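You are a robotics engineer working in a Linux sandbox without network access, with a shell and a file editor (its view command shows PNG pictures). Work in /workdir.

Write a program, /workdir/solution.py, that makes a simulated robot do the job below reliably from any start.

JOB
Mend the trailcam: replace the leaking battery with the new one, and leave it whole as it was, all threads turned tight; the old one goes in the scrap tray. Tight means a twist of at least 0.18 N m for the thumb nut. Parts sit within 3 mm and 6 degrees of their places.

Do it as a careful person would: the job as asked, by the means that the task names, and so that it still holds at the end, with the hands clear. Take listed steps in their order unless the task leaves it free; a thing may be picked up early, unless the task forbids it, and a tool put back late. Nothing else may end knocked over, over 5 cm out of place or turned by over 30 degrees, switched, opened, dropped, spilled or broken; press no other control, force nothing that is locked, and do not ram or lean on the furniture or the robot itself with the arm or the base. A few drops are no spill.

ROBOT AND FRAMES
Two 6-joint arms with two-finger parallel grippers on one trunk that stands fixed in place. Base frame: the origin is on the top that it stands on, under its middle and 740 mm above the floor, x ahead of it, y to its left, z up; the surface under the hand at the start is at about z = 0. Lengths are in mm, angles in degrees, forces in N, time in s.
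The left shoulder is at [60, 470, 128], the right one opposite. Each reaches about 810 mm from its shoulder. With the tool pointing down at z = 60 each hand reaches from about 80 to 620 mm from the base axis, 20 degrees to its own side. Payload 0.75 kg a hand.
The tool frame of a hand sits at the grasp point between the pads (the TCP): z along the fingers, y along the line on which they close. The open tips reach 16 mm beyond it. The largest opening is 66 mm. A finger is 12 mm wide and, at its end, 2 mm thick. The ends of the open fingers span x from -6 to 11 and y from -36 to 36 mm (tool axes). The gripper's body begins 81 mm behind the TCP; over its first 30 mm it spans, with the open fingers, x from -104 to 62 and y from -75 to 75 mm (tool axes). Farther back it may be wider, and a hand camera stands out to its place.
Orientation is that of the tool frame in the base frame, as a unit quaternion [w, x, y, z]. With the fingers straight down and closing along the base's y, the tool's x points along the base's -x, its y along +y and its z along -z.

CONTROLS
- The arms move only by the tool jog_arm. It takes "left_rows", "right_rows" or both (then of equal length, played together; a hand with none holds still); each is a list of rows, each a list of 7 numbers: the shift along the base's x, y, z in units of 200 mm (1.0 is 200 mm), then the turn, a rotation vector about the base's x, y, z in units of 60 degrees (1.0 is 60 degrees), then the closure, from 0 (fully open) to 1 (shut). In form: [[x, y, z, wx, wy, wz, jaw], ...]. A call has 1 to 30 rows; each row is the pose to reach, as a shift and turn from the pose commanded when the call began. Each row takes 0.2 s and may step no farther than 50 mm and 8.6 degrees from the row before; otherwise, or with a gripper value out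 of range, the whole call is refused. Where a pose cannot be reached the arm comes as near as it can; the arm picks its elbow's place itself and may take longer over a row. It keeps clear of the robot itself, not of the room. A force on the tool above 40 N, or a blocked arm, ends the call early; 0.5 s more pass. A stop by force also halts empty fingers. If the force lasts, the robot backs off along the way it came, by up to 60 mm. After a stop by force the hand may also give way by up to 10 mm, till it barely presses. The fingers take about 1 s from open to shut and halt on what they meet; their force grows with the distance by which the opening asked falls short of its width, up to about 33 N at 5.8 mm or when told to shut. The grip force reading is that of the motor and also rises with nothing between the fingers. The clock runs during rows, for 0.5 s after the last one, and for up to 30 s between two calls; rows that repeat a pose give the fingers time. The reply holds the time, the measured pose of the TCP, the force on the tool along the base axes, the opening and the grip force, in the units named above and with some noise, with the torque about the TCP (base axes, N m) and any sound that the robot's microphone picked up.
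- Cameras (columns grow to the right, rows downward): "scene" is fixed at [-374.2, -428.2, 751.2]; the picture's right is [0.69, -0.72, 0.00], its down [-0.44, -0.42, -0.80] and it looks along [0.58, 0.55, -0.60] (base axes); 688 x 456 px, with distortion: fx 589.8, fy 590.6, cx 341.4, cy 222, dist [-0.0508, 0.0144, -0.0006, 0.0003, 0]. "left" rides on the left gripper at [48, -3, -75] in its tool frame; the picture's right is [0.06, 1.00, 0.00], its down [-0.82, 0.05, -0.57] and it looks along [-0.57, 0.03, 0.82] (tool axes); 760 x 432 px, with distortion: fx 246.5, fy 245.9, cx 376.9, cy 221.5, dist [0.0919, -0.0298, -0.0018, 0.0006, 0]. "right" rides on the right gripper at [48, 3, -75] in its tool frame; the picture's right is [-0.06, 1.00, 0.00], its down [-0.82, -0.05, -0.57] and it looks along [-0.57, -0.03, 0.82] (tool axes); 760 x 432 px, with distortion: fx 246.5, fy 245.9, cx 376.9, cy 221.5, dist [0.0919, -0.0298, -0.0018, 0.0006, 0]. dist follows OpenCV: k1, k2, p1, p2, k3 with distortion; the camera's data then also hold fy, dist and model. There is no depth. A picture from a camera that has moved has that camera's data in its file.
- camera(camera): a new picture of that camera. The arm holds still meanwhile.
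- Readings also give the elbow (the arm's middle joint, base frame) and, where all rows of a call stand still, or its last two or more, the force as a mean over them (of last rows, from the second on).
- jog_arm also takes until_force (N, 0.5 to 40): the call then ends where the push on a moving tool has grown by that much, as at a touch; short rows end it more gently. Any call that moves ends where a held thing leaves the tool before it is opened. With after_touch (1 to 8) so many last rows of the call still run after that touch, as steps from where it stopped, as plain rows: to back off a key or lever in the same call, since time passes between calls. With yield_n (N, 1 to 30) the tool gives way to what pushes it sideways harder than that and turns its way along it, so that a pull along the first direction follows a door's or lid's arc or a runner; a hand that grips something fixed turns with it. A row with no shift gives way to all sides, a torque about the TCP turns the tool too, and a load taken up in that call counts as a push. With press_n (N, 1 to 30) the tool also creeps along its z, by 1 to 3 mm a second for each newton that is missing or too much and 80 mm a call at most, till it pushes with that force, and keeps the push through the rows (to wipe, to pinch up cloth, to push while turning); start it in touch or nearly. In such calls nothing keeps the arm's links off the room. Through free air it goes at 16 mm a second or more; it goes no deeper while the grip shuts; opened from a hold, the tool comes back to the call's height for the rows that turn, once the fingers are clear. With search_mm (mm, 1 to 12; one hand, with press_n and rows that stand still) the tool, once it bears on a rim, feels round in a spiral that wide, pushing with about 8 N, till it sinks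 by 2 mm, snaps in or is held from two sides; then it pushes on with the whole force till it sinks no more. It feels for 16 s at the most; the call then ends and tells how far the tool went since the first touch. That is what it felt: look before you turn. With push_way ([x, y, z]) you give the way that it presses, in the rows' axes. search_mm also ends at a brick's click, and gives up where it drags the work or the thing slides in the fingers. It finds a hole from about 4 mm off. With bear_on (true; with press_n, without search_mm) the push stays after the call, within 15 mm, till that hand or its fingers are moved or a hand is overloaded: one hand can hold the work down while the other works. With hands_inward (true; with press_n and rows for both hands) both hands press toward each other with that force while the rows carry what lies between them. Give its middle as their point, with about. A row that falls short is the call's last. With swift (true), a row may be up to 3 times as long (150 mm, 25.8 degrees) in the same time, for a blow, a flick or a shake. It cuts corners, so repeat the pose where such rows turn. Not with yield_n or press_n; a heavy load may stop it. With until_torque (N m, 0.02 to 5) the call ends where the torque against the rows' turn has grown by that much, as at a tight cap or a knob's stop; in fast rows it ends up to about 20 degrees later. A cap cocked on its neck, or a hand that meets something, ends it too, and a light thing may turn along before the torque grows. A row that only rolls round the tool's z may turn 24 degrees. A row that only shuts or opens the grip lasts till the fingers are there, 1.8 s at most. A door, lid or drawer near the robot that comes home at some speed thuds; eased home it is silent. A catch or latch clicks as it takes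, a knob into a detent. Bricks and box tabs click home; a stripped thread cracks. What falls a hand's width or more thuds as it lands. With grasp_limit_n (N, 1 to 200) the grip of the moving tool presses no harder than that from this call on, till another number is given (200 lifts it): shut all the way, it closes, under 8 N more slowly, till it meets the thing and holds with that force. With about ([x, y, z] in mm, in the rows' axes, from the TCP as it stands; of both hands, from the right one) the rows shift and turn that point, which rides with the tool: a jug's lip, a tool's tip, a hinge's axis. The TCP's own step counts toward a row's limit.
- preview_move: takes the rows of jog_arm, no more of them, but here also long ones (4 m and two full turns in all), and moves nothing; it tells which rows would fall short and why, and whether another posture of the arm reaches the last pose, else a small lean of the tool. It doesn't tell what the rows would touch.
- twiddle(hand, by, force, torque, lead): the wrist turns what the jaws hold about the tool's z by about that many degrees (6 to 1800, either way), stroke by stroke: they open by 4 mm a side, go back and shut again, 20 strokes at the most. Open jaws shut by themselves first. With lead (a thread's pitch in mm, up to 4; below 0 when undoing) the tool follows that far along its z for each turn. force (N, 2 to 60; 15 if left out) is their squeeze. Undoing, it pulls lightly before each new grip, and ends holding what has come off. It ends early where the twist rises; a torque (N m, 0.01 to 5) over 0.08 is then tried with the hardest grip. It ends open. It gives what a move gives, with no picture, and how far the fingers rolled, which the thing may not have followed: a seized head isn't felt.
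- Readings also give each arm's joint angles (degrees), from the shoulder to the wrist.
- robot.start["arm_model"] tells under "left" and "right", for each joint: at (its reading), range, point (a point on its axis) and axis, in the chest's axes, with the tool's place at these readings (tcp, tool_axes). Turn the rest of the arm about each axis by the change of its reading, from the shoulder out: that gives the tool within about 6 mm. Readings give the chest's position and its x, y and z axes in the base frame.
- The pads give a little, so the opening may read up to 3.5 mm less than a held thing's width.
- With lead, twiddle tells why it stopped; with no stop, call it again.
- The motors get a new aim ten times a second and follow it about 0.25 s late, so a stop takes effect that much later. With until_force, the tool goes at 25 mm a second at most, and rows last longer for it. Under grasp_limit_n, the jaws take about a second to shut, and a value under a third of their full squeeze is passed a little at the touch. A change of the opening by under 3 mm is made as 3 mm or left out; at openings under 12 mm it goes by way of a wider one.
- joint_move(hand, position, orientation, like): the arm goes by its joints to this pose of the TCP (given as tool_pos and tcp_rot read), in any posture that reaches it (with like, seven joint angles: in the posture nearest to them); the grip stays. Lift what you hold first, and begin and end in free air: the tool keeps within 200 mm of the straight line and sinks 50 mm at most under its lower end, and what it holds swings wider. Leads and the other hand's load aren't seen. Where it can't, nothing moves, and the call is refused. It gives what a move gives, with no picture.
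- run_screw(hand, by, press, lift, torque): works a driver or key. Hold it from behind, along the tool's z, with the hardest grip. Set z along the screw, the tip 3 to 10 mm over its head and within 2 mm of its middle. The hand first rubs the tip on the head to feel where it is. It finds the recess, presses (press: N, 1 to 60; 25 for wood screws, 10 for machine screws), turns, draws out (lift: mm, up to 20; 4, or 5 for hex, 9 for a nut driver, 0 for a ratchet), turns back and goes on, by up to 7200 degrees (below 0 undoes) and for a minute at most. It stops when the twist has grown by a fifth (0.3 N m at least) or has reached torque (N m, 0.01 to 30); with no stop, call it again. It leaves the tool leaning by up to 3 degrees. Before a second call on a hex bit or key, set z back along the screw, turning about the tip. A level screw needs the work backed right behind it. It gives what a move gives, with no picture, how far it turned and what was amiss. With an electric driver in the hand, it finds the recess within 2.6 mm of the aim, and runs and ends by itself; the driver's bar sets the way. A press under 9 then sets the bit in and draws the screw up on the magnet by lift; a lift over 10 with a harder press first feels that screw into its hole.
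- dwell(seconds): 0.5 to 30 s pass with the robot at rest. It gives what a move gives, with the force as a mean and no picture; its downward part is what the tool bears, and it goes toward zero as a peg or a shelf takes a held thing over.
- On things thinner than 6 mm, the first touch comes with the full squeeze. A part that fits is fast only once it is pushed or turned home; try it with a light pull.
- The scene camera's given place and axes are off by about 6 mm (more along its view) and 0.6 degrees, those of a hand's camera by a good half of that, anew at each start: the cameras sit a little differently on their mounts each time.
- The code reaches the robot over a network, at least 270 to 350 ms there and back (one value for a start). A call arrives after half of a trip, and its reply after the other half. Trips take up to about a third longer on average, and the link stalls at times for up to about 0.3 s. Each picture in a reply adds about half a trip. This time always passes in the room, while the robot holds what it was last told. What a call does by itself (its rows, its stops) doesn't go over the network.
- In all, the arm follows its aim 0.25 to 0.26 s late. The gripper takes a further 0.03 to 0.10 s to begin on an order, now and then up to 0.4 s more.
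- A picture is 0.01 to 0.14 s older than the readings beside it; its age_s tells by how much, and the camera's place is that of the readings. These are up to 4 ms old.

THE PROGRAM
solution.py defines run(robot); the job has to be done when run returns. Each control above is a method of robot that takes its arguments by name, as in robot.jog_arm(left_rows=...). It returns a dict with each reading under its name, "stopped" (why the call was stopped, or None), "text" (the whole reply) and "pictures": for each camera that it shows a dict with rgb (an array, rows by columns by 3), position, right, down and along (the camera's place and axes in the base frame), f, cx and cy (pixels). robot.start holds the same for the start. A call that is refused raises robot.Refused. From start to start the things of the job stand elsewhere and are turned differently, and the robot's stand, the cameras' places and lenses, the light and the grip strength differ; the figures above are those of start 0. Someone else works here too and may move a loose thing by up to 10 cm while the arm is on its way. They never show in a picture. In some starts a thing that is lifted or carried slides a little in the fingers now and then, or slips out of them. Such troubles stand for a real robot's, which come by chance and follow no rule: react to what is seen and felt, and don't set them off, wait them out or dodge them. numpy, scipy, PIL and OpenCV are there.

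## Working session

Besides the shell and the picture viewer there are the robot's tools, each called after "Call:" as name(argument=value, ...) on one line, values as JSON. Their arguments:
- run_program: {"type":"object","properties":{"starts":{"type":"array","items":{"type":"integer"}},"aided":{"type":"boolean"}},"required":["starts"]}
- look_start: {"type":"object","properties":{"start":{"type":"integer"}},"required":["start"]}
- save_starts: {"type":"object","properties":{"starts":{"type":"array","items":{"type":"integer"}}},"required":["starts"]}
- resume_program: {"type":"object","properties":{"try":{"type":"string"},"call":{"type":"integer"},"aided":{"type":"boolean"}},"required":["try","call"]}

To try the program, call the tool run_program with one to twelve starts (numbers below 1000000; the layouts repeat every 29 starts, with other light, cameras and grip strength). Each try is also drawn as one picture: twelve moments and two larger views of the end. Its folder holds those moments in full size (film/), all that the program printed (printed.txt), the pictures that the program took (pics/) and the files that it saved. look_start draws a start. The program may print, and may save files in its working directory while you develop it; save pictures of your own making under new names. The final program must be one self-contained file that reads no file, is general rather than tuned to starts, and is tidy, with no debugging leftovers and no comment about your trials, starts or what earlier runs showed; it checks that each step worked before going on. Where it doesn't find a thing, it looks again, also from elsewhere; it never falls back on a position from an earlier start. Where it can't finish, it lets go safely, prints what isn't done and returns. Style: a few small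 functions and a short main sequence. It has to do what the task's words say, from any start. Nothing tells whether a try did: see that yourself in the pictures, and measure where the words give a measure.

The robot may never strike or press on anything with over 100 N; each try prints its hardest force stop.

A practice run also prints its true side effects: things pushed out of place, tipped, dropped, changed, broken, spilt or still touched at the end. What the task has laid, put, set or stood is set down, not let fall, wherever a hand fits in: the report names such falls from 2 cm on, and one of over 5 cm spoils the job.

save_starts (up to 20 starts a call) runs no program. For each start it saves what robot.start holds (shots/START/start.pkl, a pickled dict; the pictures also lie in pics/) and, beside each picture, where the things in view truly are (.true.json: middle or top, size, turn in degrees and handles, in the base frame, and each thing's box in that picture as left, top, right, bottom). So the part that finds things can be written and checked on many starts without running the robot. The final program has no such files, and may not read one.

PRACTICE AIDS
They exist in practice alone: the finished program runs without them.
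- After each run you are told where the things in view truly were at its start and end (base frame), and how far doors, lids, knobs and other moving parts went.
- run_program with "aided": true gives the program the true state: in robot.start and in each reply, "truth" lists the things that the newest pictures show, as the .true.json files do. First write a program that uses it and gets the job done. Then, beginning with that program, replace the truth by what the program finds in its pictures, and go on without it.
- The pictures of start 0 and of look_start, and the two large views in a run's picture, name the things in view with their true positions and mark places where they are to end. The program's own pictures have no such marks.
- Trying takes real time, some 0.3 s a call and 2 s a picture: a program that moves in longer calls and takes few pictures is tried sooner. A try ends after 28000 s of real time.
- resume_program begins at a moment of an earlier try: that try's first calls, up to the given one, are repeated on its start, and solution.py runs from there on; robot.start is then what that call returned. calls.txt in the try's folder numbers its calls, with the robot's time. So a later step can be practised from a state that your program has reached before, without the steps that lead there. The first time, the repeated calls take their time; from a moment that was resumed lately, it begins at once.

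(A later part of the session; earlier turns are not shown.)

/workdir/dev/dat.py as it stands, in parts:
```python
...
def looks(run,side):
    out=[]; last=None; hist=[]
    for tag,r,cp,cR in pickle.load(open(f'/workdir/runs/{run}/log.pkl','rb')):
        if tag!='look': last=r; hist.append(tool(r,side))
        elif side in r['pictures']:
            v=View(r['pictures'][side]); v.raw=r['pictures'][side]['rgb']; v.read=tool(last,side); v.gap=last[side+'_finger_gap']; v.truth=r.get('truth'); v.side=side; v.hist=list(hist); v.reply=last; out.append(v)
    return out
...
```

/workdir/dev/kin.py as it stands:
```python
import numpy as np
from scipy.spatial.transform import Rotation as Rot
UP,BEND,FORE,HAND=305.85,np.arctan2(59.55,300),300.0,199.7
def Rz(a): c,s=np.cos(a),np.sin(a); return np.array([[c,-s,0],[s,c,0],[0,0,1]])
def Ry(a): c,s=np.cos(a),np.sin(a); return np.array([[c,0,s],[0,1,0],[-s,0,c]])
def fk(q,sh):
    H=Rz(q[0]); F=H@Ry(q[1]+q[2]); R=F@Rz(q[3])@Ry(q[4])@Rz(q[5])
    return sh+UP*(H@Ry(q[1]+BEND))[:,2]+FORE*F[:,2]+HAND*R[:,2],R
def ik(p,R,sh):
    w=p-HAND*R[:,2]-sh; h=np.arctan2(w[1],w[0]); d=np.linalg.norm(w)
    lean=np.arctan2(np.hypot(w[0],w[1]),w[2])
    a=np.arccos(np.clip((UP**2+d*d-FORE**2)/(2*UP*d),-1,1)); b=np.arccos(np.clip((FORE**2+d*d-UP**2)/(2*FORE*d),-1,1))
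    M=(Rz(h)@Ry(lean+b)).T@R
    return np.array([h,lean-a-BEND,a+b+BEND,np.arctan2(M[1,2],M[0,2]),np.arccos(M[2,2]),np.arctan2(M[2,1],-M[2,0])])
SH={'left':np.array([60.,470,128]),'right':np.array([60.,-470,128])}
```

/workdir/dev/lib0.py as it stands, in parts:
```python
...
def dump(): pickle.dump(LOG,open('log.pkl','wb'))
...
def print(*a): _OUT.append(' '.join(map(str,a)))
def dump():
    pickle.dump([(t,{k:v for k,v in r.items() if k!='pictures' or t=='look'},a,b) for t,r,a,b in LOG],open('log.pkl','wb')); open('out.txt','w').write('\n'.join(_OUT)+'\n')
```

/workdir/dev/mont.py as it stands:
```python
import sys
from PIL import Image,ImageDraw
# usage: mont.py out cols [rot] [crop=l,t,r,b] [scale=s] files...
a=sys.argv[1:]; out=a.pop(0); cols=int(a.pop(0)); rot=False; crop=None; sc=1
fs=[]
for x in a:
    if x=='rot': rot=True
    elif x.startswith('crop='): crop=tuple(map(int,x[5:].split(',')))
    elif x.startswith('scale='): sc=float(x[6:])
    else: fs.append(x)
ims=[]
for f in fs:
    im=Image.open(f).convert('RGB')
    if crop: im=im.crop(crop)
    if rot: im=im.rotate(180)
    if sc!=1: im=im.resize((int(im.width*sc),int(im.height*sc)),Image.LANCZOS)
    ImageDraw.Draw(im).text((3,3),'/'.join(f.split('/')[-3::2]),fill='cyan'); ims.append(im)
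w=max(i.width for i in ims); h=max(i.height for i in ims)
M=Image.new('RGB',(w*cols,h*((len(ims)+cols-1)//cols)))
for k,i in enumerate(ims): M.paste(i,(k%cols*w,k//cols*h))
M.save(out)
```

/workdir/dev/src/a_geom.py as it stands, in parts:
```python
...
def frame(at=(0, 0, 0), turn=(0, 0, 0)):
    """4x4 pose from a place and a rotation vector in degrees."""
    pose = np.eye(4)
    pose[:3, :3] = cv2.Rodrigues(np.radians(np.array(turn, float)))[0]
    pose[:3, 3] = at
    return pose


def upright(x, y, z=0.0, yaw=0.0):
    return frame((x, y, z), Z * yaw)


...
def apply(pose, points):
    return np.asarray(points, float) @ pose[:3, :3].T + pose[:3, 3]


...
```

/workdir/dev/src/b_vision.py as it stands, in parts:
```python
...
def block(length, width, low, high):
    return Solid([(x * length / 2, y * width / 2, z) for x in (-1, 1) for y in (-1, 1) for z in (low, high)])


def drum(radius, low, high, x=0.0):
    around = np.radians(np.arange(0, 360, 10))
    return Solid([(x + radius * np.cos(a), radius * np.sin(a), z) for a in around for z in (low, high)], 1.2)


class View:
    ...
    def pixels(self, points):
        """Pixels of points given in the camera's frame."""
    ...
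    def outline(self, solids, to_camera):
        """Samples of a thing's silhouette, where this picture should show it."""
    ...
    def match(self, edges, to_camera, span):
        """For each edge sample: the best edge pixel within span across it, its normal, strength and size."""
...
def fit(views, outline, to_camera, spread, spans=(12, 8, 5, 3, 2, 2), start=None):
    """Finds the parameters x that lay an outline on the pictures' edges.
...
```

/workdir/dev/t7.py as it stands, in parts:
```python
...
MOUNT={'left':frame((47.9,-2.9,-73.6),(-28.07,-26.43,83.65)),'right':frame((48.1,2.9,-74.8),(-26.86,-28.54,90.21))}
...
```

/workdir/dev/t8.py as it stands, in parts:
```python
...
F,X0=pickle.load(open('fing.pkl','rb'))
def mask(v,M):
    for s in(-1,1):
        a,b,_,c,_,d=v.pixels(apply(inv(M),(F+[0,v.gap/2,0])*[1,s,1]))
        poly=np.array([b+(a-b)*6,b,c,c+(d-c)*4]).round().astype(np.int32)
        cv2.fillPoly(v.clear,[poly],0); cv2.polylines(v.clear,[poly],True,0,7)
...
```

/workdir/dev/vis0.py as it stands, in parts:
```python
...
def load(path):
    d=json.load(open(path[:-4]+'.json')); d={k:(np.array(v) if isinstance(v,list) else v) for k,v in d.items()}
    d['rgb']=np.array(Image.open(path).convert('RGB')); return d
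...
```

View /workdir/start0/pics/000_scene.png

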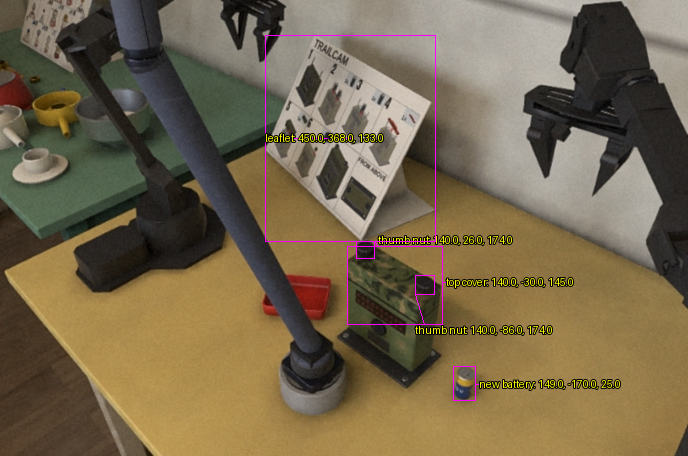

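```bash
cd /workdir && ls runs/008_start4 runs/008_start4/pics | head -120; cat runs/008_start4/out.txt | cut -c1-220 | tail -90
```

```text
runs/008_start4:
calls.txt
film
film.png
log.pkl
out.txt
pics
printed.txt
solution.py

runs/008_start4/pics:
000_left.json
000_left.png
000_right.json
000_right.png
000_scene.json
000_scene.png
062_left.json
062_left.png
068_left.json
068_left.png
076_left.json
076_left.png
078_left.json
078_left.png
081_left.json
081_left.png
084_left.json
084_left.png
138_left.json
138_left.png
143_left.json
143_left.png
151_left.json
151_left.png
153_left.json
153_left.png
155_left.json
155_left.png
159_left.json
159_left.png
161_left.json
161_left.png
163_left.json
163_left.png
165_left.json
165_left.png
167_left.json
167_left.png
170_left.json
170_left.png
172_left.json
172_left.png
174_scene.json
174_scene.png
181_left.json
181_left.png
183_left.json
183_left.png
185_left.json
185_left.png
188_left.json
188_left.png
190_left.json
190_left.png
192_left.json
192_left.png
194_left.json
194_left.png
199_left.json
199_left.png
207_left.json
207_left.png
209_left.json
209_left.png
211_left.json
211_left.png
215_left.json
215_left.png
217_left.json
217_left.png
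219_left.json
219_left.png
221_left.json
221_left.png
223_left.json
223_left.png
225_left.json
225_left.png
228_left.json
228_left.png
230_scene.json
230_scene.png
go t=244.1 p=[237.2 295.   16.1] dp=[ 3.9 -0.6  6.8] dR=[-1.2 -0.4 -0. ] F=[3.1, 1.7, 11.8] T=[0.14, 0.31, 0.07] gap=42.2 gf=0.1 stop=None pics=[]
go t=246.6 p=[229.3 300.6  55.3] dp=[-4.  5. -4.] dR=[ 0.5  1.3 -0.2] F=[0.1, 0.2, -7.6] T=[-0.1, -0.21, -0.07] gap=43.1 gf=0.1 stop=None pics=[]
    T new battery [290.0, 237.0, 25.0] [26.0, 26.0, 50.0] -164.0 0 [0.0, 50.0]
    T top cover [240.0, 70.0, 145.0] [136.0, 52.0, 40.0] -90.0 0 [125.0, 165.0]
    T thumb nut [191.0, 256.0, 9.0] [27.0, 27.0, 18.0] -50.0 0 [0.0, 18.0]
    T thumb nut [233.0, 297.0, 9.0] [27.0, 27.0, 18.0] -19.0 0 [0.0, 18.0]
    T cam scrap [101.0, 249.0, 4.0] [104.0, 79.0] -108.0 None None
    T scrap tray [101.0, 249.0, 13.0] [110.0, 85.0, 25.0] -108.0 0 [0.0, 25.0]
    T leaflet [513.0, 471.0, 133.0] [420.0, 193.0, 265.0] -91.0 0 [0.0, 265.0]
    T mug [598.0, -443.0, 48.0] [112.0, 78.0, 95.0] -60.0 0 [0.0, 95.0]
go t=248.7 p=[229.5 299.9  56.1] dp=[-3.8  4.3 -3.2] dR=[ 0.3  1.1 -0.2] F=[3.2, -2.6, -6.4] T=[-0.05, -0.15, -0.09] gap=66.0 gf=0.1 stop=None pics=[]
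go t=250.9 p=[229.9 303.4 255.8] dp=[-0.1  3.4 -4.2] dR=[ 0.2  1.1 -0.2] F=[-1.0, 1.0, -4.7] T=[-0.04, -0.21, 0.05] gap=66.0 gf=0.1 stop=None pics=[]
go t=253.4 p=[237.  175.6 237.5] dp=[-3.   5.6 -2.5] dR=[ 0.4  0.4 -0.2] F=[-5.4, 8.6, -3.5] T=[0.33, 0.0, 0.0] gap=66.0 gf=0.1 stop=None pics=[]
go t=255.2 p=[237.1 131.3 198.4] dp=[-2.9  5.3 -1.6] dR=[ 0.3  0.6 -0.1] F=[-4.4, 9.3, -4.1] T=[0.25, 0.0, -0.02] gap=66.0 gf=0.1 stop=None pics=[]
go t=257.0 p=[238.8  83.1 196.4] dp=[-1.2  3.1 -3.6] dR=[0.  0.5 0. ] F=[-5.6, 11.4, -4.8] T=[-0.23, -0.2, -0.04] gap=66.0 gf=0.0 stop=None pics=[]
go t=260.9 p=[198.7  71.  203.2] dp=[ -1.3   1.  -11.8] dR=[ 1.7 -0.1 -0.2] F=[0.4, 0.2, -5.0] T=[-0.23, 0.01, -0.01] gap=66.0 gf=0.1 stop=None pics=[]
go t=263.6 p=[170.8 118.  209.1] dp=[ 0.8 -2.  -5.9] dR=[0.6 0.  0.4] F=[4.0, -12.3, 3.6] T=[0.25, 0.06, 0.02] gap=66.0 gf=0.1 stop=None pics=[]
go t=267.9 p=[288.  122.1 211.4] dp=[-2.   2.1 -3.6] dR=[0.5 1.2 0.2] F=[-4.0, 7.2, -2.3] T=[0.2, 0.07, 0.04] gap=66.0 gf=0.1 stop=None pics=[]
    T new battery [290.0, 237.0, 25.0] [26.0, 26.0, 50.0] -164.0 0 [0.0, 50.0]
    T top cover [240.0, 70.0, 145.0] [136.0, 52.0, 40.0] -90.0 0 [125.0, 165.0]
    T thumb nut [191.0, 256.0, 9.0] [27.0, 27.0, 18.0] -50.0 0 [0.0, 18.0]
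    T thumb nut [233.0, 297.0, 9.0] [27.0, 27.0, 18.0] -19.0 0 [0.0, 18.0]
    T cam scrap [101.0, 249.0, 4.0] [104.0, 79.0] -108.0 None None
    T scrap tray [101.0, 249.0, 13.0] [110.0, 85.0, 25.0] -108.0 0 [0.0, 25.0]
    T mug [598.0, -443.0, 48.0] [112.0, 78.0, 95.0] -60.0 0 [0.0, 95.0]
    T leaflet [513.0, 471.0, 133.0] [420.0, 193.0, 265.0] -91.0 0 [0.0, 265.0]
go t=270.8 p=[241.9 127.5 232.7] dp=[ 1.9 -2.5 -7.3] dR=[0.4 0.9 0. ] F=[7.7, -12.0, 2.8] T=[-0.28, -0.05, -0.01] gap=66.0 gf=0.0 stop=None pics=[]
settle t=272.6 p=[236.2  80.  202.7] dp=[-2.9  4.5 -4.6] dR=[ 0.4  1.1 -0.2] F=[-4.7, 10.7, -3.9] T=[0.15, 0.23, -0.02] gap=66.0 gf=0.1 stop=None pics=[]
settle t=273.7 p=[240.3  70.8 199.9] dp=[-3.6  2.3 -4.7] dR=[ 0.1  1.1 -0.3] F=[-5.9, 11.5, -5.3] T=[-0.18, 0.04, 0.0] gap=66.0 gf=0.1 stop=None pics=[]
settle t=274.8 p=[241.8  71.2 200.2] dp=[-2.8  0.5 -4.5] dR=[ 0.1  0.7 -0.2] F=[-1.2, 6.2, -2.6] T=[-0.25, 0.03, -0.04] gap=66.0 gf=0.0 stop=None pics=[]
settle t=276.3 p=[241.6  72.6 165.2] dp=[-2.2  0.1  0.7] dR=[-0.2  0.3  0. ] F=[0.6, -1.6, 4.4] T=[0.28, -0.02, -0.02] gap=66.0 gf=0.1 stop=None pics=[]
settle t=277.4 p=[240.   73.1 160.8] dp=[-3.2  0.2  1.5] dR=[-0.3  0.3  0. ] F=[1.3, -2.2, 4.2] T=[0.3, 0.02, -0.01] gap=66.0 gf=0.1 stop=None pics=[]
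settle t=278.5 p=[241.4  73.8 159. ] dp=[-2.8  1.   0.5] dR=[-0.2  0.4  0. ] F=[-1.8, 1.4, 2.2] T=[0.27, -0.03, 0.0] gap=66.0 gf=0.1 stop=None pics=[]
go t=281.1 p=[241.3  73.8 158.8] dp=[-2.9  1.   0.3] dR=[-0.2  0.4 -0.1] F=[-0.5, 1.1, 4.7] T=[0.15, -0.18, 0.05] gap=51.3 gf=32.9 stop=None pics=[]
go t=283.3 p=[241.4  75.3 166.3] dp=[-2.8  2.5 -6.2] dR=[ 0.4  0.9 -0.2] F=[-4.1, 9.2, -6.0] T=[-0.19, -0.21, -0.01] gap=51.3 gf=32.8 stop=None pics=[]
    T contact bar [240.0, 70.0, 153.0] [126.0, 18.0, 12.0] -90.0 0 [147.0, 160.0]
    T top cover [240.0, 71.0, 153.0] [136.0, 52.0, 40.0] -90.0 1 [132.0, 174.0]
go t=285.6 p=[241.9  74.2 179.5] dp=[-2.3  1.4 -7. ] dR=[ 0.5  0.8 -0.2] F=[-4.0, 8.3, -5.8] T=[-0.22, -0.19, 0.03] gap=51.3 gf=32.7 stop=None pics=[]
    T contact bar [240.0, 70.0, 153.0] [126.0, 18.0, 12.0] -90.0 0 [147.0, 160.0]
    T top cover [240.0, 71.0, 166.0] [136.0, 52.0, 40.0] -90.0 1 [145.0, 187.0]
go t=287.8 p=[241.9  74.3 191.7] dp=[-2.3  1.5 -8.8] dR=[ 0.6  1.  -0.2] F=[-3.9, 6.4, -6.5] T=[-0.22, -0.16, 0.01] gap=51.3 gf=33.2 stop=None pics=[]
    T contact bar [240.0, 70.0, 153.0] [126.0, 18.0, 12.0] -90.0 0 [147.0, 160.0]
    T top cover [240.0, 71.0, 178.0] [136.0, 52.0, 40.0] -90.0 1 [157.0, 200.0]
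go t=290.1 p=[242.2  73.9 206.9] dp=[-2.   1.1 -7.6] dR=[ 0.5  1.  -0.2] F=[-3.9, 7.2, -6.4] T=[-0.21, -0.16, 0.01] gap=51.3 gf=32.1 stop=None pics=[]
    T contact bar [240.0, 70.0, 153.0] [126.0, 18.0, 12.0] -90.0 0 [147.0, 160.0]
    T top cover [241.0, 71.0, 193.0] [136.0, 52.0, 40.0] -90.0 1 [172.0, 215.0]
go t=292.4 p=[242.4  73.9 223. ] dp=[-1.8  1.1 -5.5] dR=[ 0.3  0.8 -0.2] F=[-4.7, 10.4, -6.8] T=[-0.23, -0.17, 0.01] gap=51.3 gf=32.8 stop=None pics=[]
    T contact bar [240.0, 70.0, 153.0] [126.0, 18.0, 12.0] -90.0 0 [147.0, 160.0]
    T top cover [241.0, 71.0, 209.0] [136.0, 52.0, 40.0] -90.0 1 [188.0, 230.0]
go t=294.8 p=[354.9 111.  255.8] dp=[-0.1  1.  -4.2] dR=[0.4 0.6 0.2] F=[-10.7, 12.6, -9.3] T=[-0.1, -0.21, 0.07] gap=51.3 gf=32.2 stop=None pics=[]
settle t=296.9 p=[355.5 109.8  66.4] dp=[0.4 0.8 1.2] dR=[-0.3  0.6 -0. ] F=[0.9, -1.9, 4.4] T=[0.19, 0.07, -0.06] gap=51.3 gf=32.9 stop=None pics=[]
settle t=298.0 p=[355.4 111.3  60.6] dp=[0.8 2.1 0.8] dR=[-0.5  0.5  0. ] F=[1.8, -1.1, 3.4] T=[0.13, 0.22, 0.03] gap=51.3 gf=33.2 stop=None pics=[]
settle t=299.1 p=[352.4 112.7  57.5] dp=[-1.8  4.8 -2.7] dR=[ 0.2  1.  -0.2] F=[-7.6, 9.0, -1.8] T=[-0.2, -0.17, -0.04] gap=51.3 gf=33.3 stop=None pics=[]
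down t=301.0 p=[352.9 111.   53.8] dp=[-1.3  3.1 -0.9] dR=[ 0.1  0.9 -0.2] F=[-2.3, 2.4, 2.4] T=[0.19, 0.19, -0.01] gap=51.3 gf=32.7 stop=None pics=[]
down t=302.3 p=[353.9 109.8  49.6] dp=[-0.3  1.9  0.4] dR=[-0.2  0.6 -0.2] F=[0.4, -0.8, 3.8] T=[0.2, 0.18, 0.02] gap=51.3 gf=33.2 stop=None pics=[]
down t=303.6 p=[353.7 110.1  44.4] dp=[-0.5  2.2  0.7] dR=[-0.2  0.6 -0.2] F=[2.1, -1.6, 4.0] T=[0.19, 0.15, -0.02] gap=51.3 gf=32.8 stop=None pics=[]
down t=304.9 p=[353.8 110.   39.8] dp=[-0.4  2.1  1.6] dR=[-0.2  0.6 -0.2] F=[1.3, -1.2, 3.4] T=[0.21, 0.16, -0.03] gap=51.3 gf=32.7 stop=None pics=[]
down t=306.2 p=[353.9 109.4  34.6] dp=[-0.3  1.5  1.9] dR=[-0.2  0.6 -0.2] F=[1.8, -0.6, 5.1] T=[0.11, 0.2, 0.0] gap=51.3 gf=33.0 stop=None pics=[]
down t=307.5 p=[354.1 109.1  34.2] dp=[-0.1  1.2  7. ] dR=[-0.5  0.5  0.2] F=[3.3, -3.1, 16.2] T=[0.5, 0.59, -0.02] gap=51.2 gf=32.3 stop=None pics=[]
go t=310.3 p=[353.5 109.1  34.4] dp=[-0.7  1.2  7.2] dR=[-0.5  0.6  0.1] F=[-4.6, 3.3, -1.1] T=[-0.18, -0.26, -0.06] gap=66.0 gf=0.1 stop=None pics=[]
go t=312.9 p=[349.7 112.8  61.1] dp=[ -4.5   4.9 -16.1] dR=[1.1 1.9 0.2] F=[-0.3, -0.5, -6.3] T=[-0.3, -0.09, 0.05] gap=66.0 gf=0.1 stop=None pics=[]
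    T new battery [290.0, 237.0, 25.0] [26.0, 26.0, 50.0] -164.0 0 [0.0, 50.0]
    T top cover [353.0, 105.0, 20.0] [136.0, 52.0, 40.0] -90.0 0 [0.0, 40.0]
    T thumb nut [191.0, 256.0, 9.0] [27.0, 27.0, 18.0] -50.0 0 [0.0, 18.0]
    T thumb nut [233.0, 297.0, 9.0] [27.0, 27.0, 18.0] -19.0 0 [0.0, 18.0]
    T cam scrap [101.0, 249.0, 4.0] [104.0, 79.0] -108.0 None None
    T scrap tray [101.0, 249.0, 13.0] [110.0, 85.0, 25.0] -108.0 0 [0.0, 25.0]
    T leaflet [513.0, 471.0, 133.0] [420.0, 193.0, 265.0] -91.0 0 [0.0, 265.0]
    T mug [598.0, -443.0, 48.0] [112.0, 78.0, 95.0] -60.0 0 [0.0, 95.0]
go t=314.6 p=[349.8 112.8  62.5] dp=[ -4.4   4.9 -14.7] dR=[1.1 1.9 0.2] F=[1.1, -1.5, -7.5] T=[-0.26, -0.05, -0.04] gap=66.0 gf=0.0 stop=None pics=[]
go t=316.9 p=[353.2 109.6 255.5] dp=[-1.8 -0.4 -4.5] dR=[-0.2  1.   0.2] F=[-10.9, 12.9, -8.3] T=[-0.23, 0.01, -0.03] gap=66.0 gf=0.0 stop=None pics=[]
go t=319.4 p=[242.  168.8 235.1] dp=[ 2.  -1.2 -4.9] dR=[ 0.6  0.7 -0.2] F=[6.2, -10.2, 4.9] T=[0.25, 0.03, -0.05] gap=66.0 gf=0.1 stop=None pics=[]
go t=321.2 p=[237.8 130.3 196.7] dp=[-2.2  4.3 -3.3] dR=[ 0.5  0.6 -0.2] F=[-4.7, 8.5, -3.9] T=[0.23, 0.04, -0.05] gap=66.0 gf=0.1 stop=None pics=[]
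go t=323.1 p=[238.2  82.9 196.2] dp=[-1.8  2.9 -3.8] dR=[ 0.2  0.4 -0.2] F=[-4.7, 10.6, -5.4] T=[-0.18, -0.12, -0.04] gap=66.0 gf=0.1 stop=None pics=[]
go t=326.9 p=[199.3  71.1 202.7] dp=[ -0.7   1.1 -12.3] dR=[ 1.8  0.1 -0.3] F=[0.0, 0.2, -5.9] T=[-0.31, 0.01, -0.01] gap=66.0 gf=0.1 stop=None pics=[]
go t=329.7 p=[171.5 118.6 209.7] dp=[ 1.5 -1.4 -5.3] dR=[0.9 0.  0.6] F=[4.4, -12.8, 4.1] T=[0.25, 0.14, 0.02] gap=66.0 gf=0.1 stop=None pics=[]
go t=333.9 p=[287.7 121.1 212.8] dp=[-2.3  1.1 -2.2] dR=[ 0.5  1.3 -0. ] F=[-7.4, 9.5, -6.4] T=[-0.25, -0.14, 0.04] gap=66.0 gf=0.0 stop=None pics=[]
    T battery [240.0, 100.0, 122.0] [26.0, 26.0, 50.0] -90.0 180 [97.0, 147.0]
    T battery [240.0, 40.0, 122.0] [26.0, 26.0, 50.0] -90.0 180 [97.0, 147.0]
    T new battery [290.0, 237.0, 25.0] [26.0, 26.0, 50.0] -164.0 0 [0.0, 50.0]
    T contact bar [240.0, 70.0, 153.0] [126.0, 18.0, 12.0] -90.0 0 [147.0, 160.0]
    T top cover [353.0, 105.0, 20.0] [136.0, 52.0, 40.0] -90.0 0 [0.0, 40.0]
    T thumb nut [191.0, 256.0, 9.0] [27.0, 27.0, 18.0] -50.0 0 [0.0, 18.0]
    T thumb nut [233.0, 297.0, 9.0] [27.0, 27.0, 18.0] -19.0 0 [0.0, 18.0]
    T leaking battery [240.0, 70.0, 122.0] [26.0, 26.0, 50.0] -90.0 0 [97.0, 147.0]
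    T cam scrap [101.0, 249.0, 4.0] [104.0, 79.0] -108.0 None None
    T scrap tray [101.0, 249.0, 13.0] [110.0, 85.0, 25.0] -108.0 0 [0.0, 25.0]
    T mug [598.0, -443.0, 48.0] [112.0, 78.0, 95.0] -60.0 0 [0.0, 95.0]
    T leaflet [513.0, 471.0, 133.0] [420.0, 193.0, 265.0] -91.0 0 [0.0, 265.0]
go t=336.7 p=[240.7 126.8 233. ] dp=[ 0.7 -3.2 -7. ] dR=[ 0.2  0.9 -0.4] F=[7.1, -11.8, 3.7] T=[-0.16, 0.04, 0.0] gap=66.0 gf=0.1 stop=None pics=[]
```

```bash
cd /workdir && P=runs/008_start4/pics; python3 dev/mont.py pics/a.png 2 $P/217_left.png $P/219_left.png $P/221_left.png $P/223_left.png $P/225_left.png $P/228_left.png; python3 dev/mont.py pics/b.png 2 $P/062_left.png $P/068_left.png $P/181_left.png $P/183_left.png $P/190_left.png $P/194_left.png
```

```text
(no output)
```

View /workdir/pics/a.png

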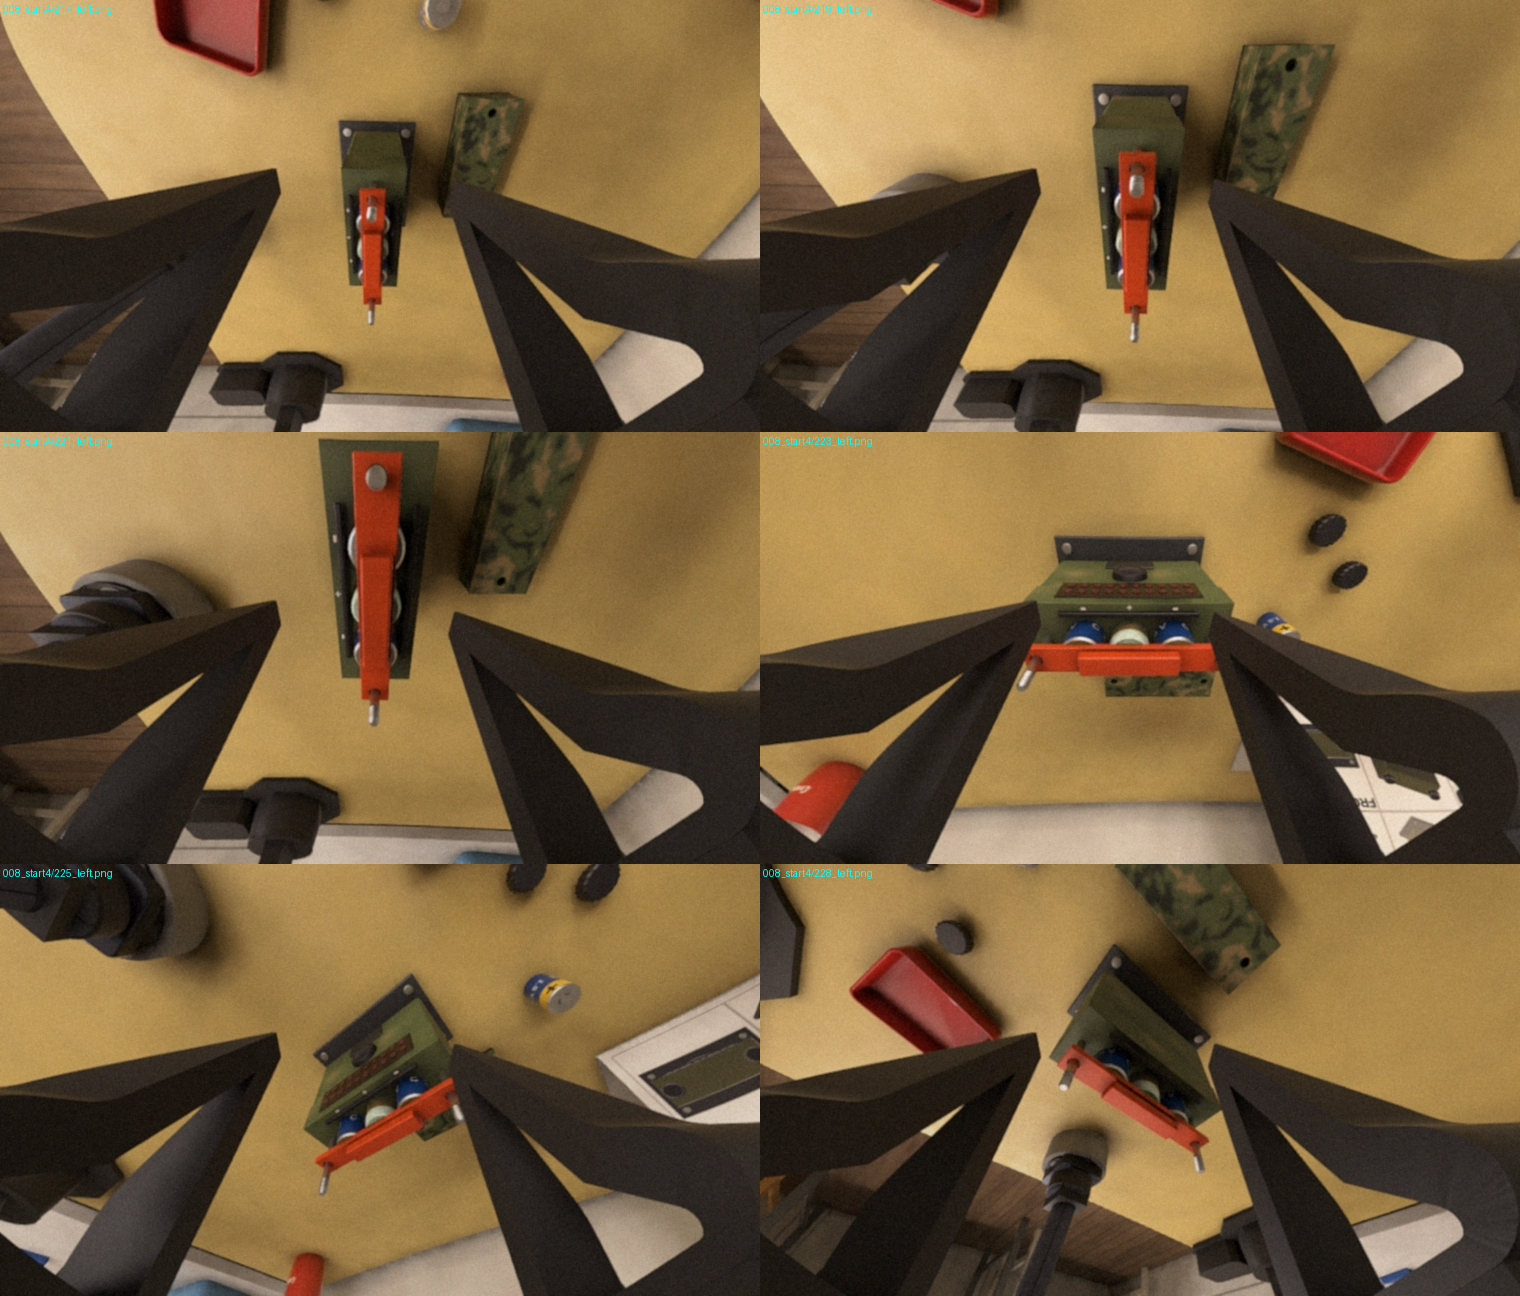

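View /workdir/pics/b.png

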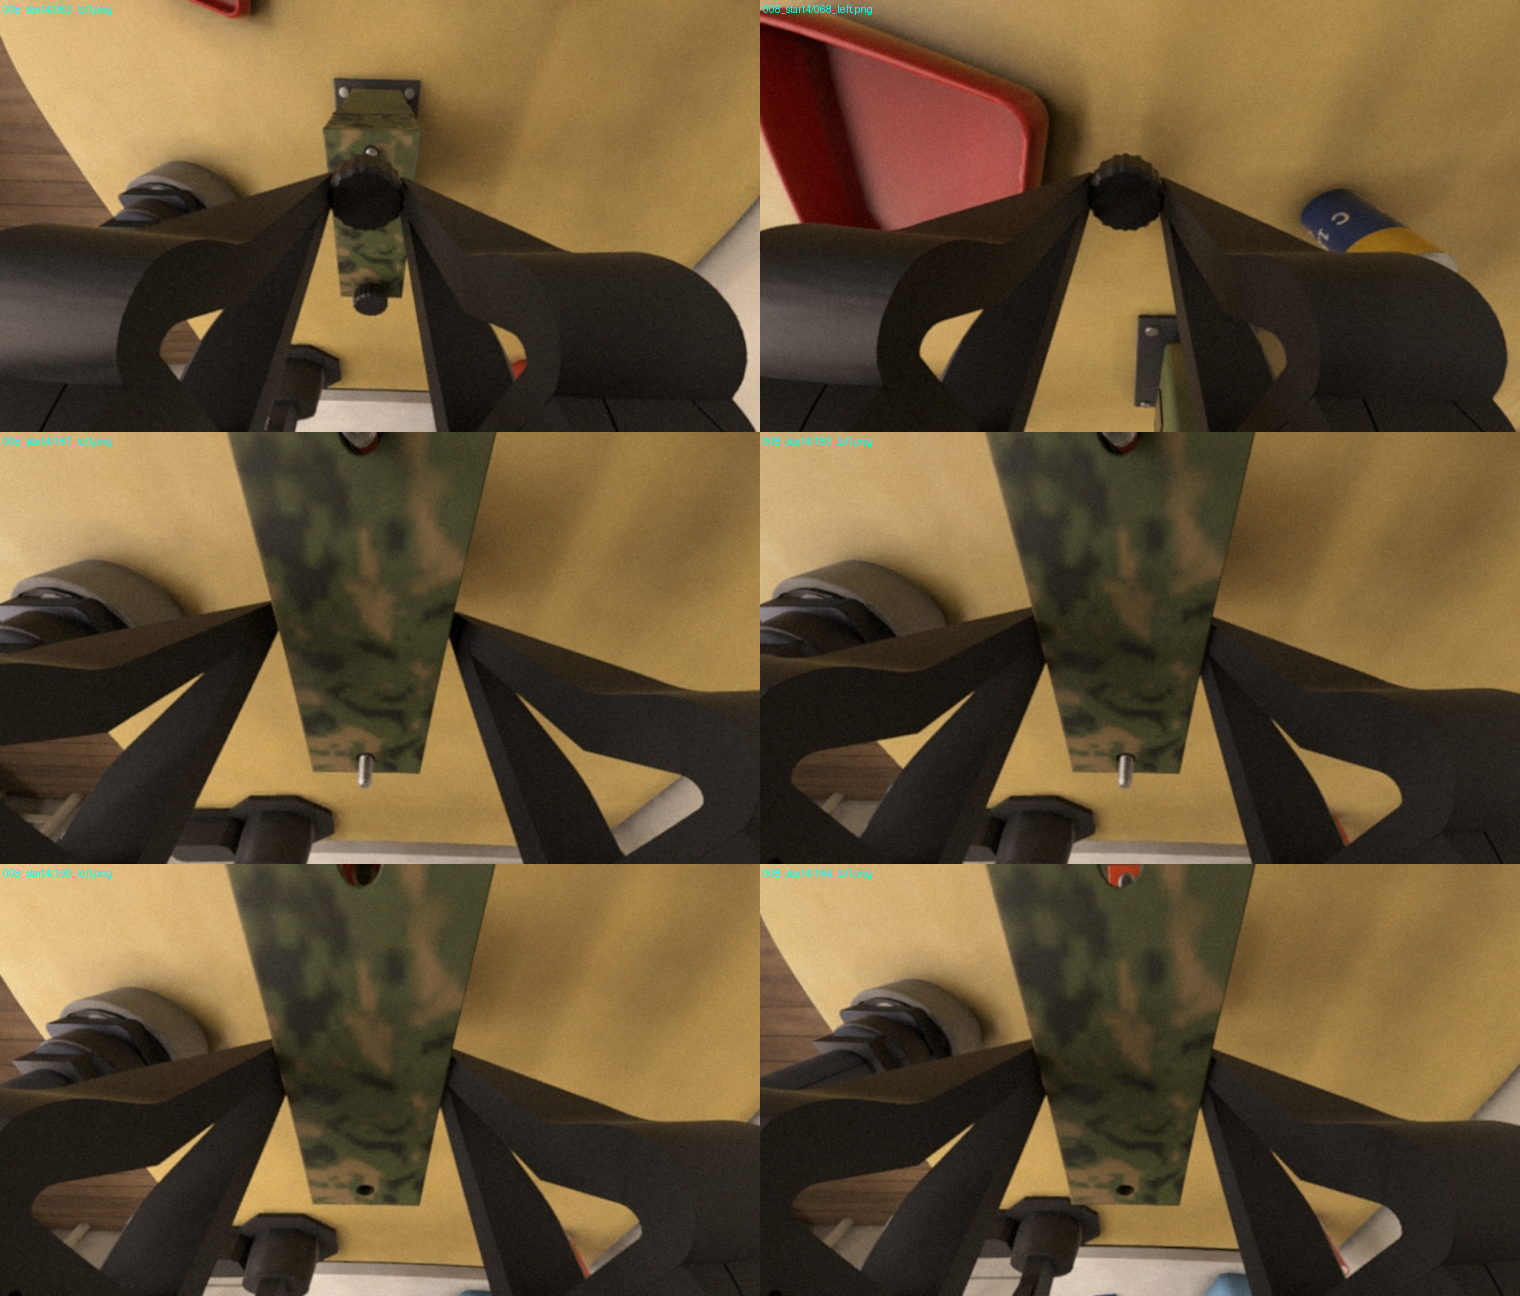

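```bash
cd /workdir/dev && cat t7.py t9.py; cat > t10.py <<'EOF'
exec(open('t8.py').read().split("if __name__")[0])
import kin
from scipy.optimize import least_squares
S=[block(150,90,0,3),block(133,51.3,3,94),block(136,52,94,165),drum(13.15,171,181.7,56),drum(13.15,171,181.7,-56)]
P=pickle.load(open('poses.pkl','rb')); k=0; DATA={}
for s,side,C in((0,'right',(140,-30)),(2,'left',(240,70)),(5,'left',(290,120)),(13,'left',(140,70))):
    x=X0[(s,side)]; M=MOUNT[side]@frame(x[:3],x[3:]); W=upright(*C,0,90); V=looks(f'007_start{s}',side); rows=[]
    for v in V:
        mask(v,M); T=P[k][1]; k+=1
        y,sc=fit([v],lambda v,p:v.outline(S,p),lambda x,v:T@frame(x[:3],x[3:]),[5]*3+[3]*3,spans=(3,2,2))
        T=T@frame(y[:3],y[3:])
        if sc<0.6: continue
        e=v.outline(S,T); f,ac,st,size=v.match(e,T,2); m=((v.pixels(apply(T,e[:,0]))-f)*ac).sum(1); ok=(abs(m)<0.8)&(st>.3)
        Q=np.array([kin.ik(h[:3,3],h[:3,:3],kin.SH[side]) for h in v.hist])
        v.rgb=v.raw=v.clear=None
        rows.append(dict(T=T,pts=e[ok,0],f=f[ok],ac=ac[ok],q=Q[-1],Q=Q,read=v.read,cam=v.pose,focal=v.focal,centre=v.centre,dist=v.dist,sc=sc,rms=m[ok].std(),reply={k:x for k,x in v.reply.items() if k.startswith(side) or k.startswith('chest')}))
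    DATA[s]=(side,W,M,rows); print(s,len(rows),np.mean([r['rms'] for r in rows]))
pickle.dump(DATA,open('corr.pkl','wb'))
EOF
time python3 t10.py
```

```text
exec(open('src/a_geom.py').read()+open('src/b_vision.py').read()+open('dat.py').read())
from scipy.optimize import least_squares
from PIL import Image
MOUNT={'left':frame((47.9,-2.9,-73.6),(-28.07,-26.43,83.65)),'right':frame((48.1,2.9,-74.8),(-26.86,-28.54,90.21))}
def unproj(v,uv):
    K=np.array([[v.focal[0],0,v.centre[0]],[0,v.focal[1],v.centre[1]],[0,0,1]])
    return np.r_[cv2.undistortPoints(np.array([[uv]],float),K,v.dist)[0,0],1]
v=View(pickle.load(open('../shots/0/start.pkl','rb'))['pictures']['right'])
F=[]
for uv,y in(((560,183),37),((461,163),34),((456,187),33),((510,310),34.5)):
    d=MOUNT['right'][:3,:3]@unproj(v,uv); p=MOUNT['right'][:3,3]; F.append(p+d*(y-p[1])/d[1]-[0,33,0])
F=np.array(F); F=F[[0,1,1,2,2,3]]; print(F)
def fedges(F,gap):
    out=[]
    for s in(-1,1):
        P=(F+[0,gap/2,0])*[1,s,1]
        for a,b,n in((P[0],P[1],24),(P[2],P[3],10),(P[4],P[5],30)):
            out+=[(a+(b-a)*t,(b-a)/norm(b-a)) for t in np.linspace(.15 if n==10 else .05,.85 if n==10 else .95,n)]
    return np.array(out)
V=[]
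for s in range(29):
    d=pickle.load(open(f'../shots/{s}/start.pkl','rb'))
    for side in MOUNT:
        v=View(d['pictures'][side]); v.side=side; v.gap=66; v.key=(s,side); V.append(v)
for run in('005_start4','008_start4'):
    for i,v in enumerate(looks(run,'left')):
        if run[2]=='8' and i in(1,4,5,7,10,11): v.key=(4,'left'); V.append(v)
keys=sorted(set(v.key for v in V)); X0={k:np.zeros(6) for k in keys}
tc=lambda x,v: inv(MOUNT[v.side]@frame(x[:3],x[3:]))
sp=np.array([2,2,3,.25,.25,.25])
for it in range(4):
    sc={}
    for k in keys:
        vs=[v for v in V if v.key==k]
        best=None
        for st in ([X0[k]] if it else [np.r_[a,b,0,0,0,0] for a in(-3,0,3) for b in(-3,0,3)]):
            r=fit(vs if it else vs[:1],lambda v,p:fedges(F,v.gap),tc,sp,start=st,spans=(12,8,5,3,2,2) if it<2 else (3,2))
            if best is None or r[1]>best[1]: best=r
        X0[k],sc[k]=best
    good=[k for k in keys if sc[k]>(.4 if it==0 else .7)]
    obs=[(v,good.index(v.key),v.match(fedges(F,v.gap),tc(X0[v.key],v),3)) for v in V if v.key in good]
    F0=F.copy()
    def res(p):
        f=p[:18].reshape(6,3); xs=p[18:].reshape(-1,6); E={g:fedges(f,g) for g in set(v.gap for v in V)}
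        return np.concatenate([((v.pixels(apply(tc(xs[i],v),E[v.gap][:,0]))-m[0])*m[1]).sum(1)*m[2] for v,i,m in obs]+[(xs/sp).ravel()*.3,(f-F0).ravel()*.3,xs.mean(0)/sp*5])
    r=least_squares(res,np.r_[F.ravel(),np.ravel([X0[k] for k in good])],loss='soft_l1',f_scale=.3,max_nfev=5)
    F=r.x[:18].reshape(6,3); xs=r.x[18:].reshape(-1,6)
    for k,x in zip(good,xs): X0[k]=x
    print(it,len(good),np.median(abs(r.fun)),xs.mean(0),xs.std(0))
print(F); print(sorted(np.round(list(sc.values()),2))[:10])
for side in MOUNT: print(side,np.mean([X0[k] for k in good if k[1]==side],0))
for k in((0,'right'),(2,'left'),(5,'left'),(13,'left'),(4,'left')): print(k,X0[k],sc[k])
pickle.dump((F,X0),open('fing.pkl','wb'))
exec(open('t8.py').read())
from scipy.optimize import least_squares
# refine dimensions: Schur-complement Gauss-Newton with sample points mapped by per-solid scaling
def remap(edges,S0,S1):
    out=edges[:,0].copy()
    d=np.array([ (edges[:,0]@s.planes[:,:3].T+s.planes[:,3]).max(1) for s in S0]); own=np.array([np.min(norm(edges[:,None,0]-s.samples[None,:,0]),1) for s in S0]).argmin(0)
    for i,(a,b) in enumerate(zip(S0,S1)):
        m=own==i; l0,h0,l1,h1=a.corners.min(0),a.corners.max(0),b.corners.min(0),b.corners.max(0)
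        out[m]=l1+(out[m]-l0)*(h1-l1)/(h0-l0)
    return out
def refine(ALL,model,D,prior,n=5,show=True):
  for it in range(n):
    S=model(D); Sd=[model(D+e*.05) for e in np.eye(len(D))]; H=np.diag(np.array(prior,float)**-2); g=np.zeros(len(D)); R=[]
    for v in ALL:
        T0=v.T; x,v.sc=fit([v],lambda v,p:v.outline(S,p),lambda x,v:frame(x[:3],x[3:])@T0,[20]*6,spans=(4,3,2)); v.T=frame(x[:3],x[3:])@T0
        if v.sc<.4: continue
        e=v.outline(S,v.T); f,ac,st,sz=v.match(e,v.T,4 if it<2 else 2)
        r=lambda P,T:((v.pixels(apply(T,P))-f)*ac).sum(1)
        r0=r(e[:,0],v.T); w=st*sz*np.clip(1-(r0/(4 if it<2 else 1.5))**2,0,1)**2; R+=list(r0[st>.5])
        A=np.array([(r(e[:,0],frame(k[:3],k[3:])@v.T)-r0)/.01 for k in np.eye(6)*.01]).T
        B=np.array([(r(remap(e,S,s1),v.T)-r0)/.05 for s1 in Sd]).T
        P=np.linalg.solve(A.T*w@A+1e-3*np.eye(6),A.T*w@np.c_[B,r0]); Br=np.c_[B,r0]-A@P
        H+=Br[:,:-1].T*w@Br[:,:-1]; g+=Br[:,:-1].T*w@Br[:,-1]
    D=D-np.linalg.solve(H,g)
    if show or it==n-1: print(D,np.median(np.abs(R)),np.median([v.sc for v in ALL]))
  return D
D=refine(ALL,model,D,[1]*9,6)
pickle.dump([(v.s,v.T,v.sc) for v in ALL],open('poses.pkl','wb'))
S=model(D); sheet([overlay(v,v.outline(S,v.T),v.T,2.2,(220,0,560,300)) for v in ALL[2::22]],3)
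for s in(0,2,5,13): refine([v for v in ALL if v.s==s],model,D,[1]*9,2,False)
0 27 0.24804188050778891
2 32 0.23500460231091286
5 32 0.22663987936821972
13 32 0.23460128253865656
real	0m2.439s
user	0m2.043s
sys	0m0.467s
```

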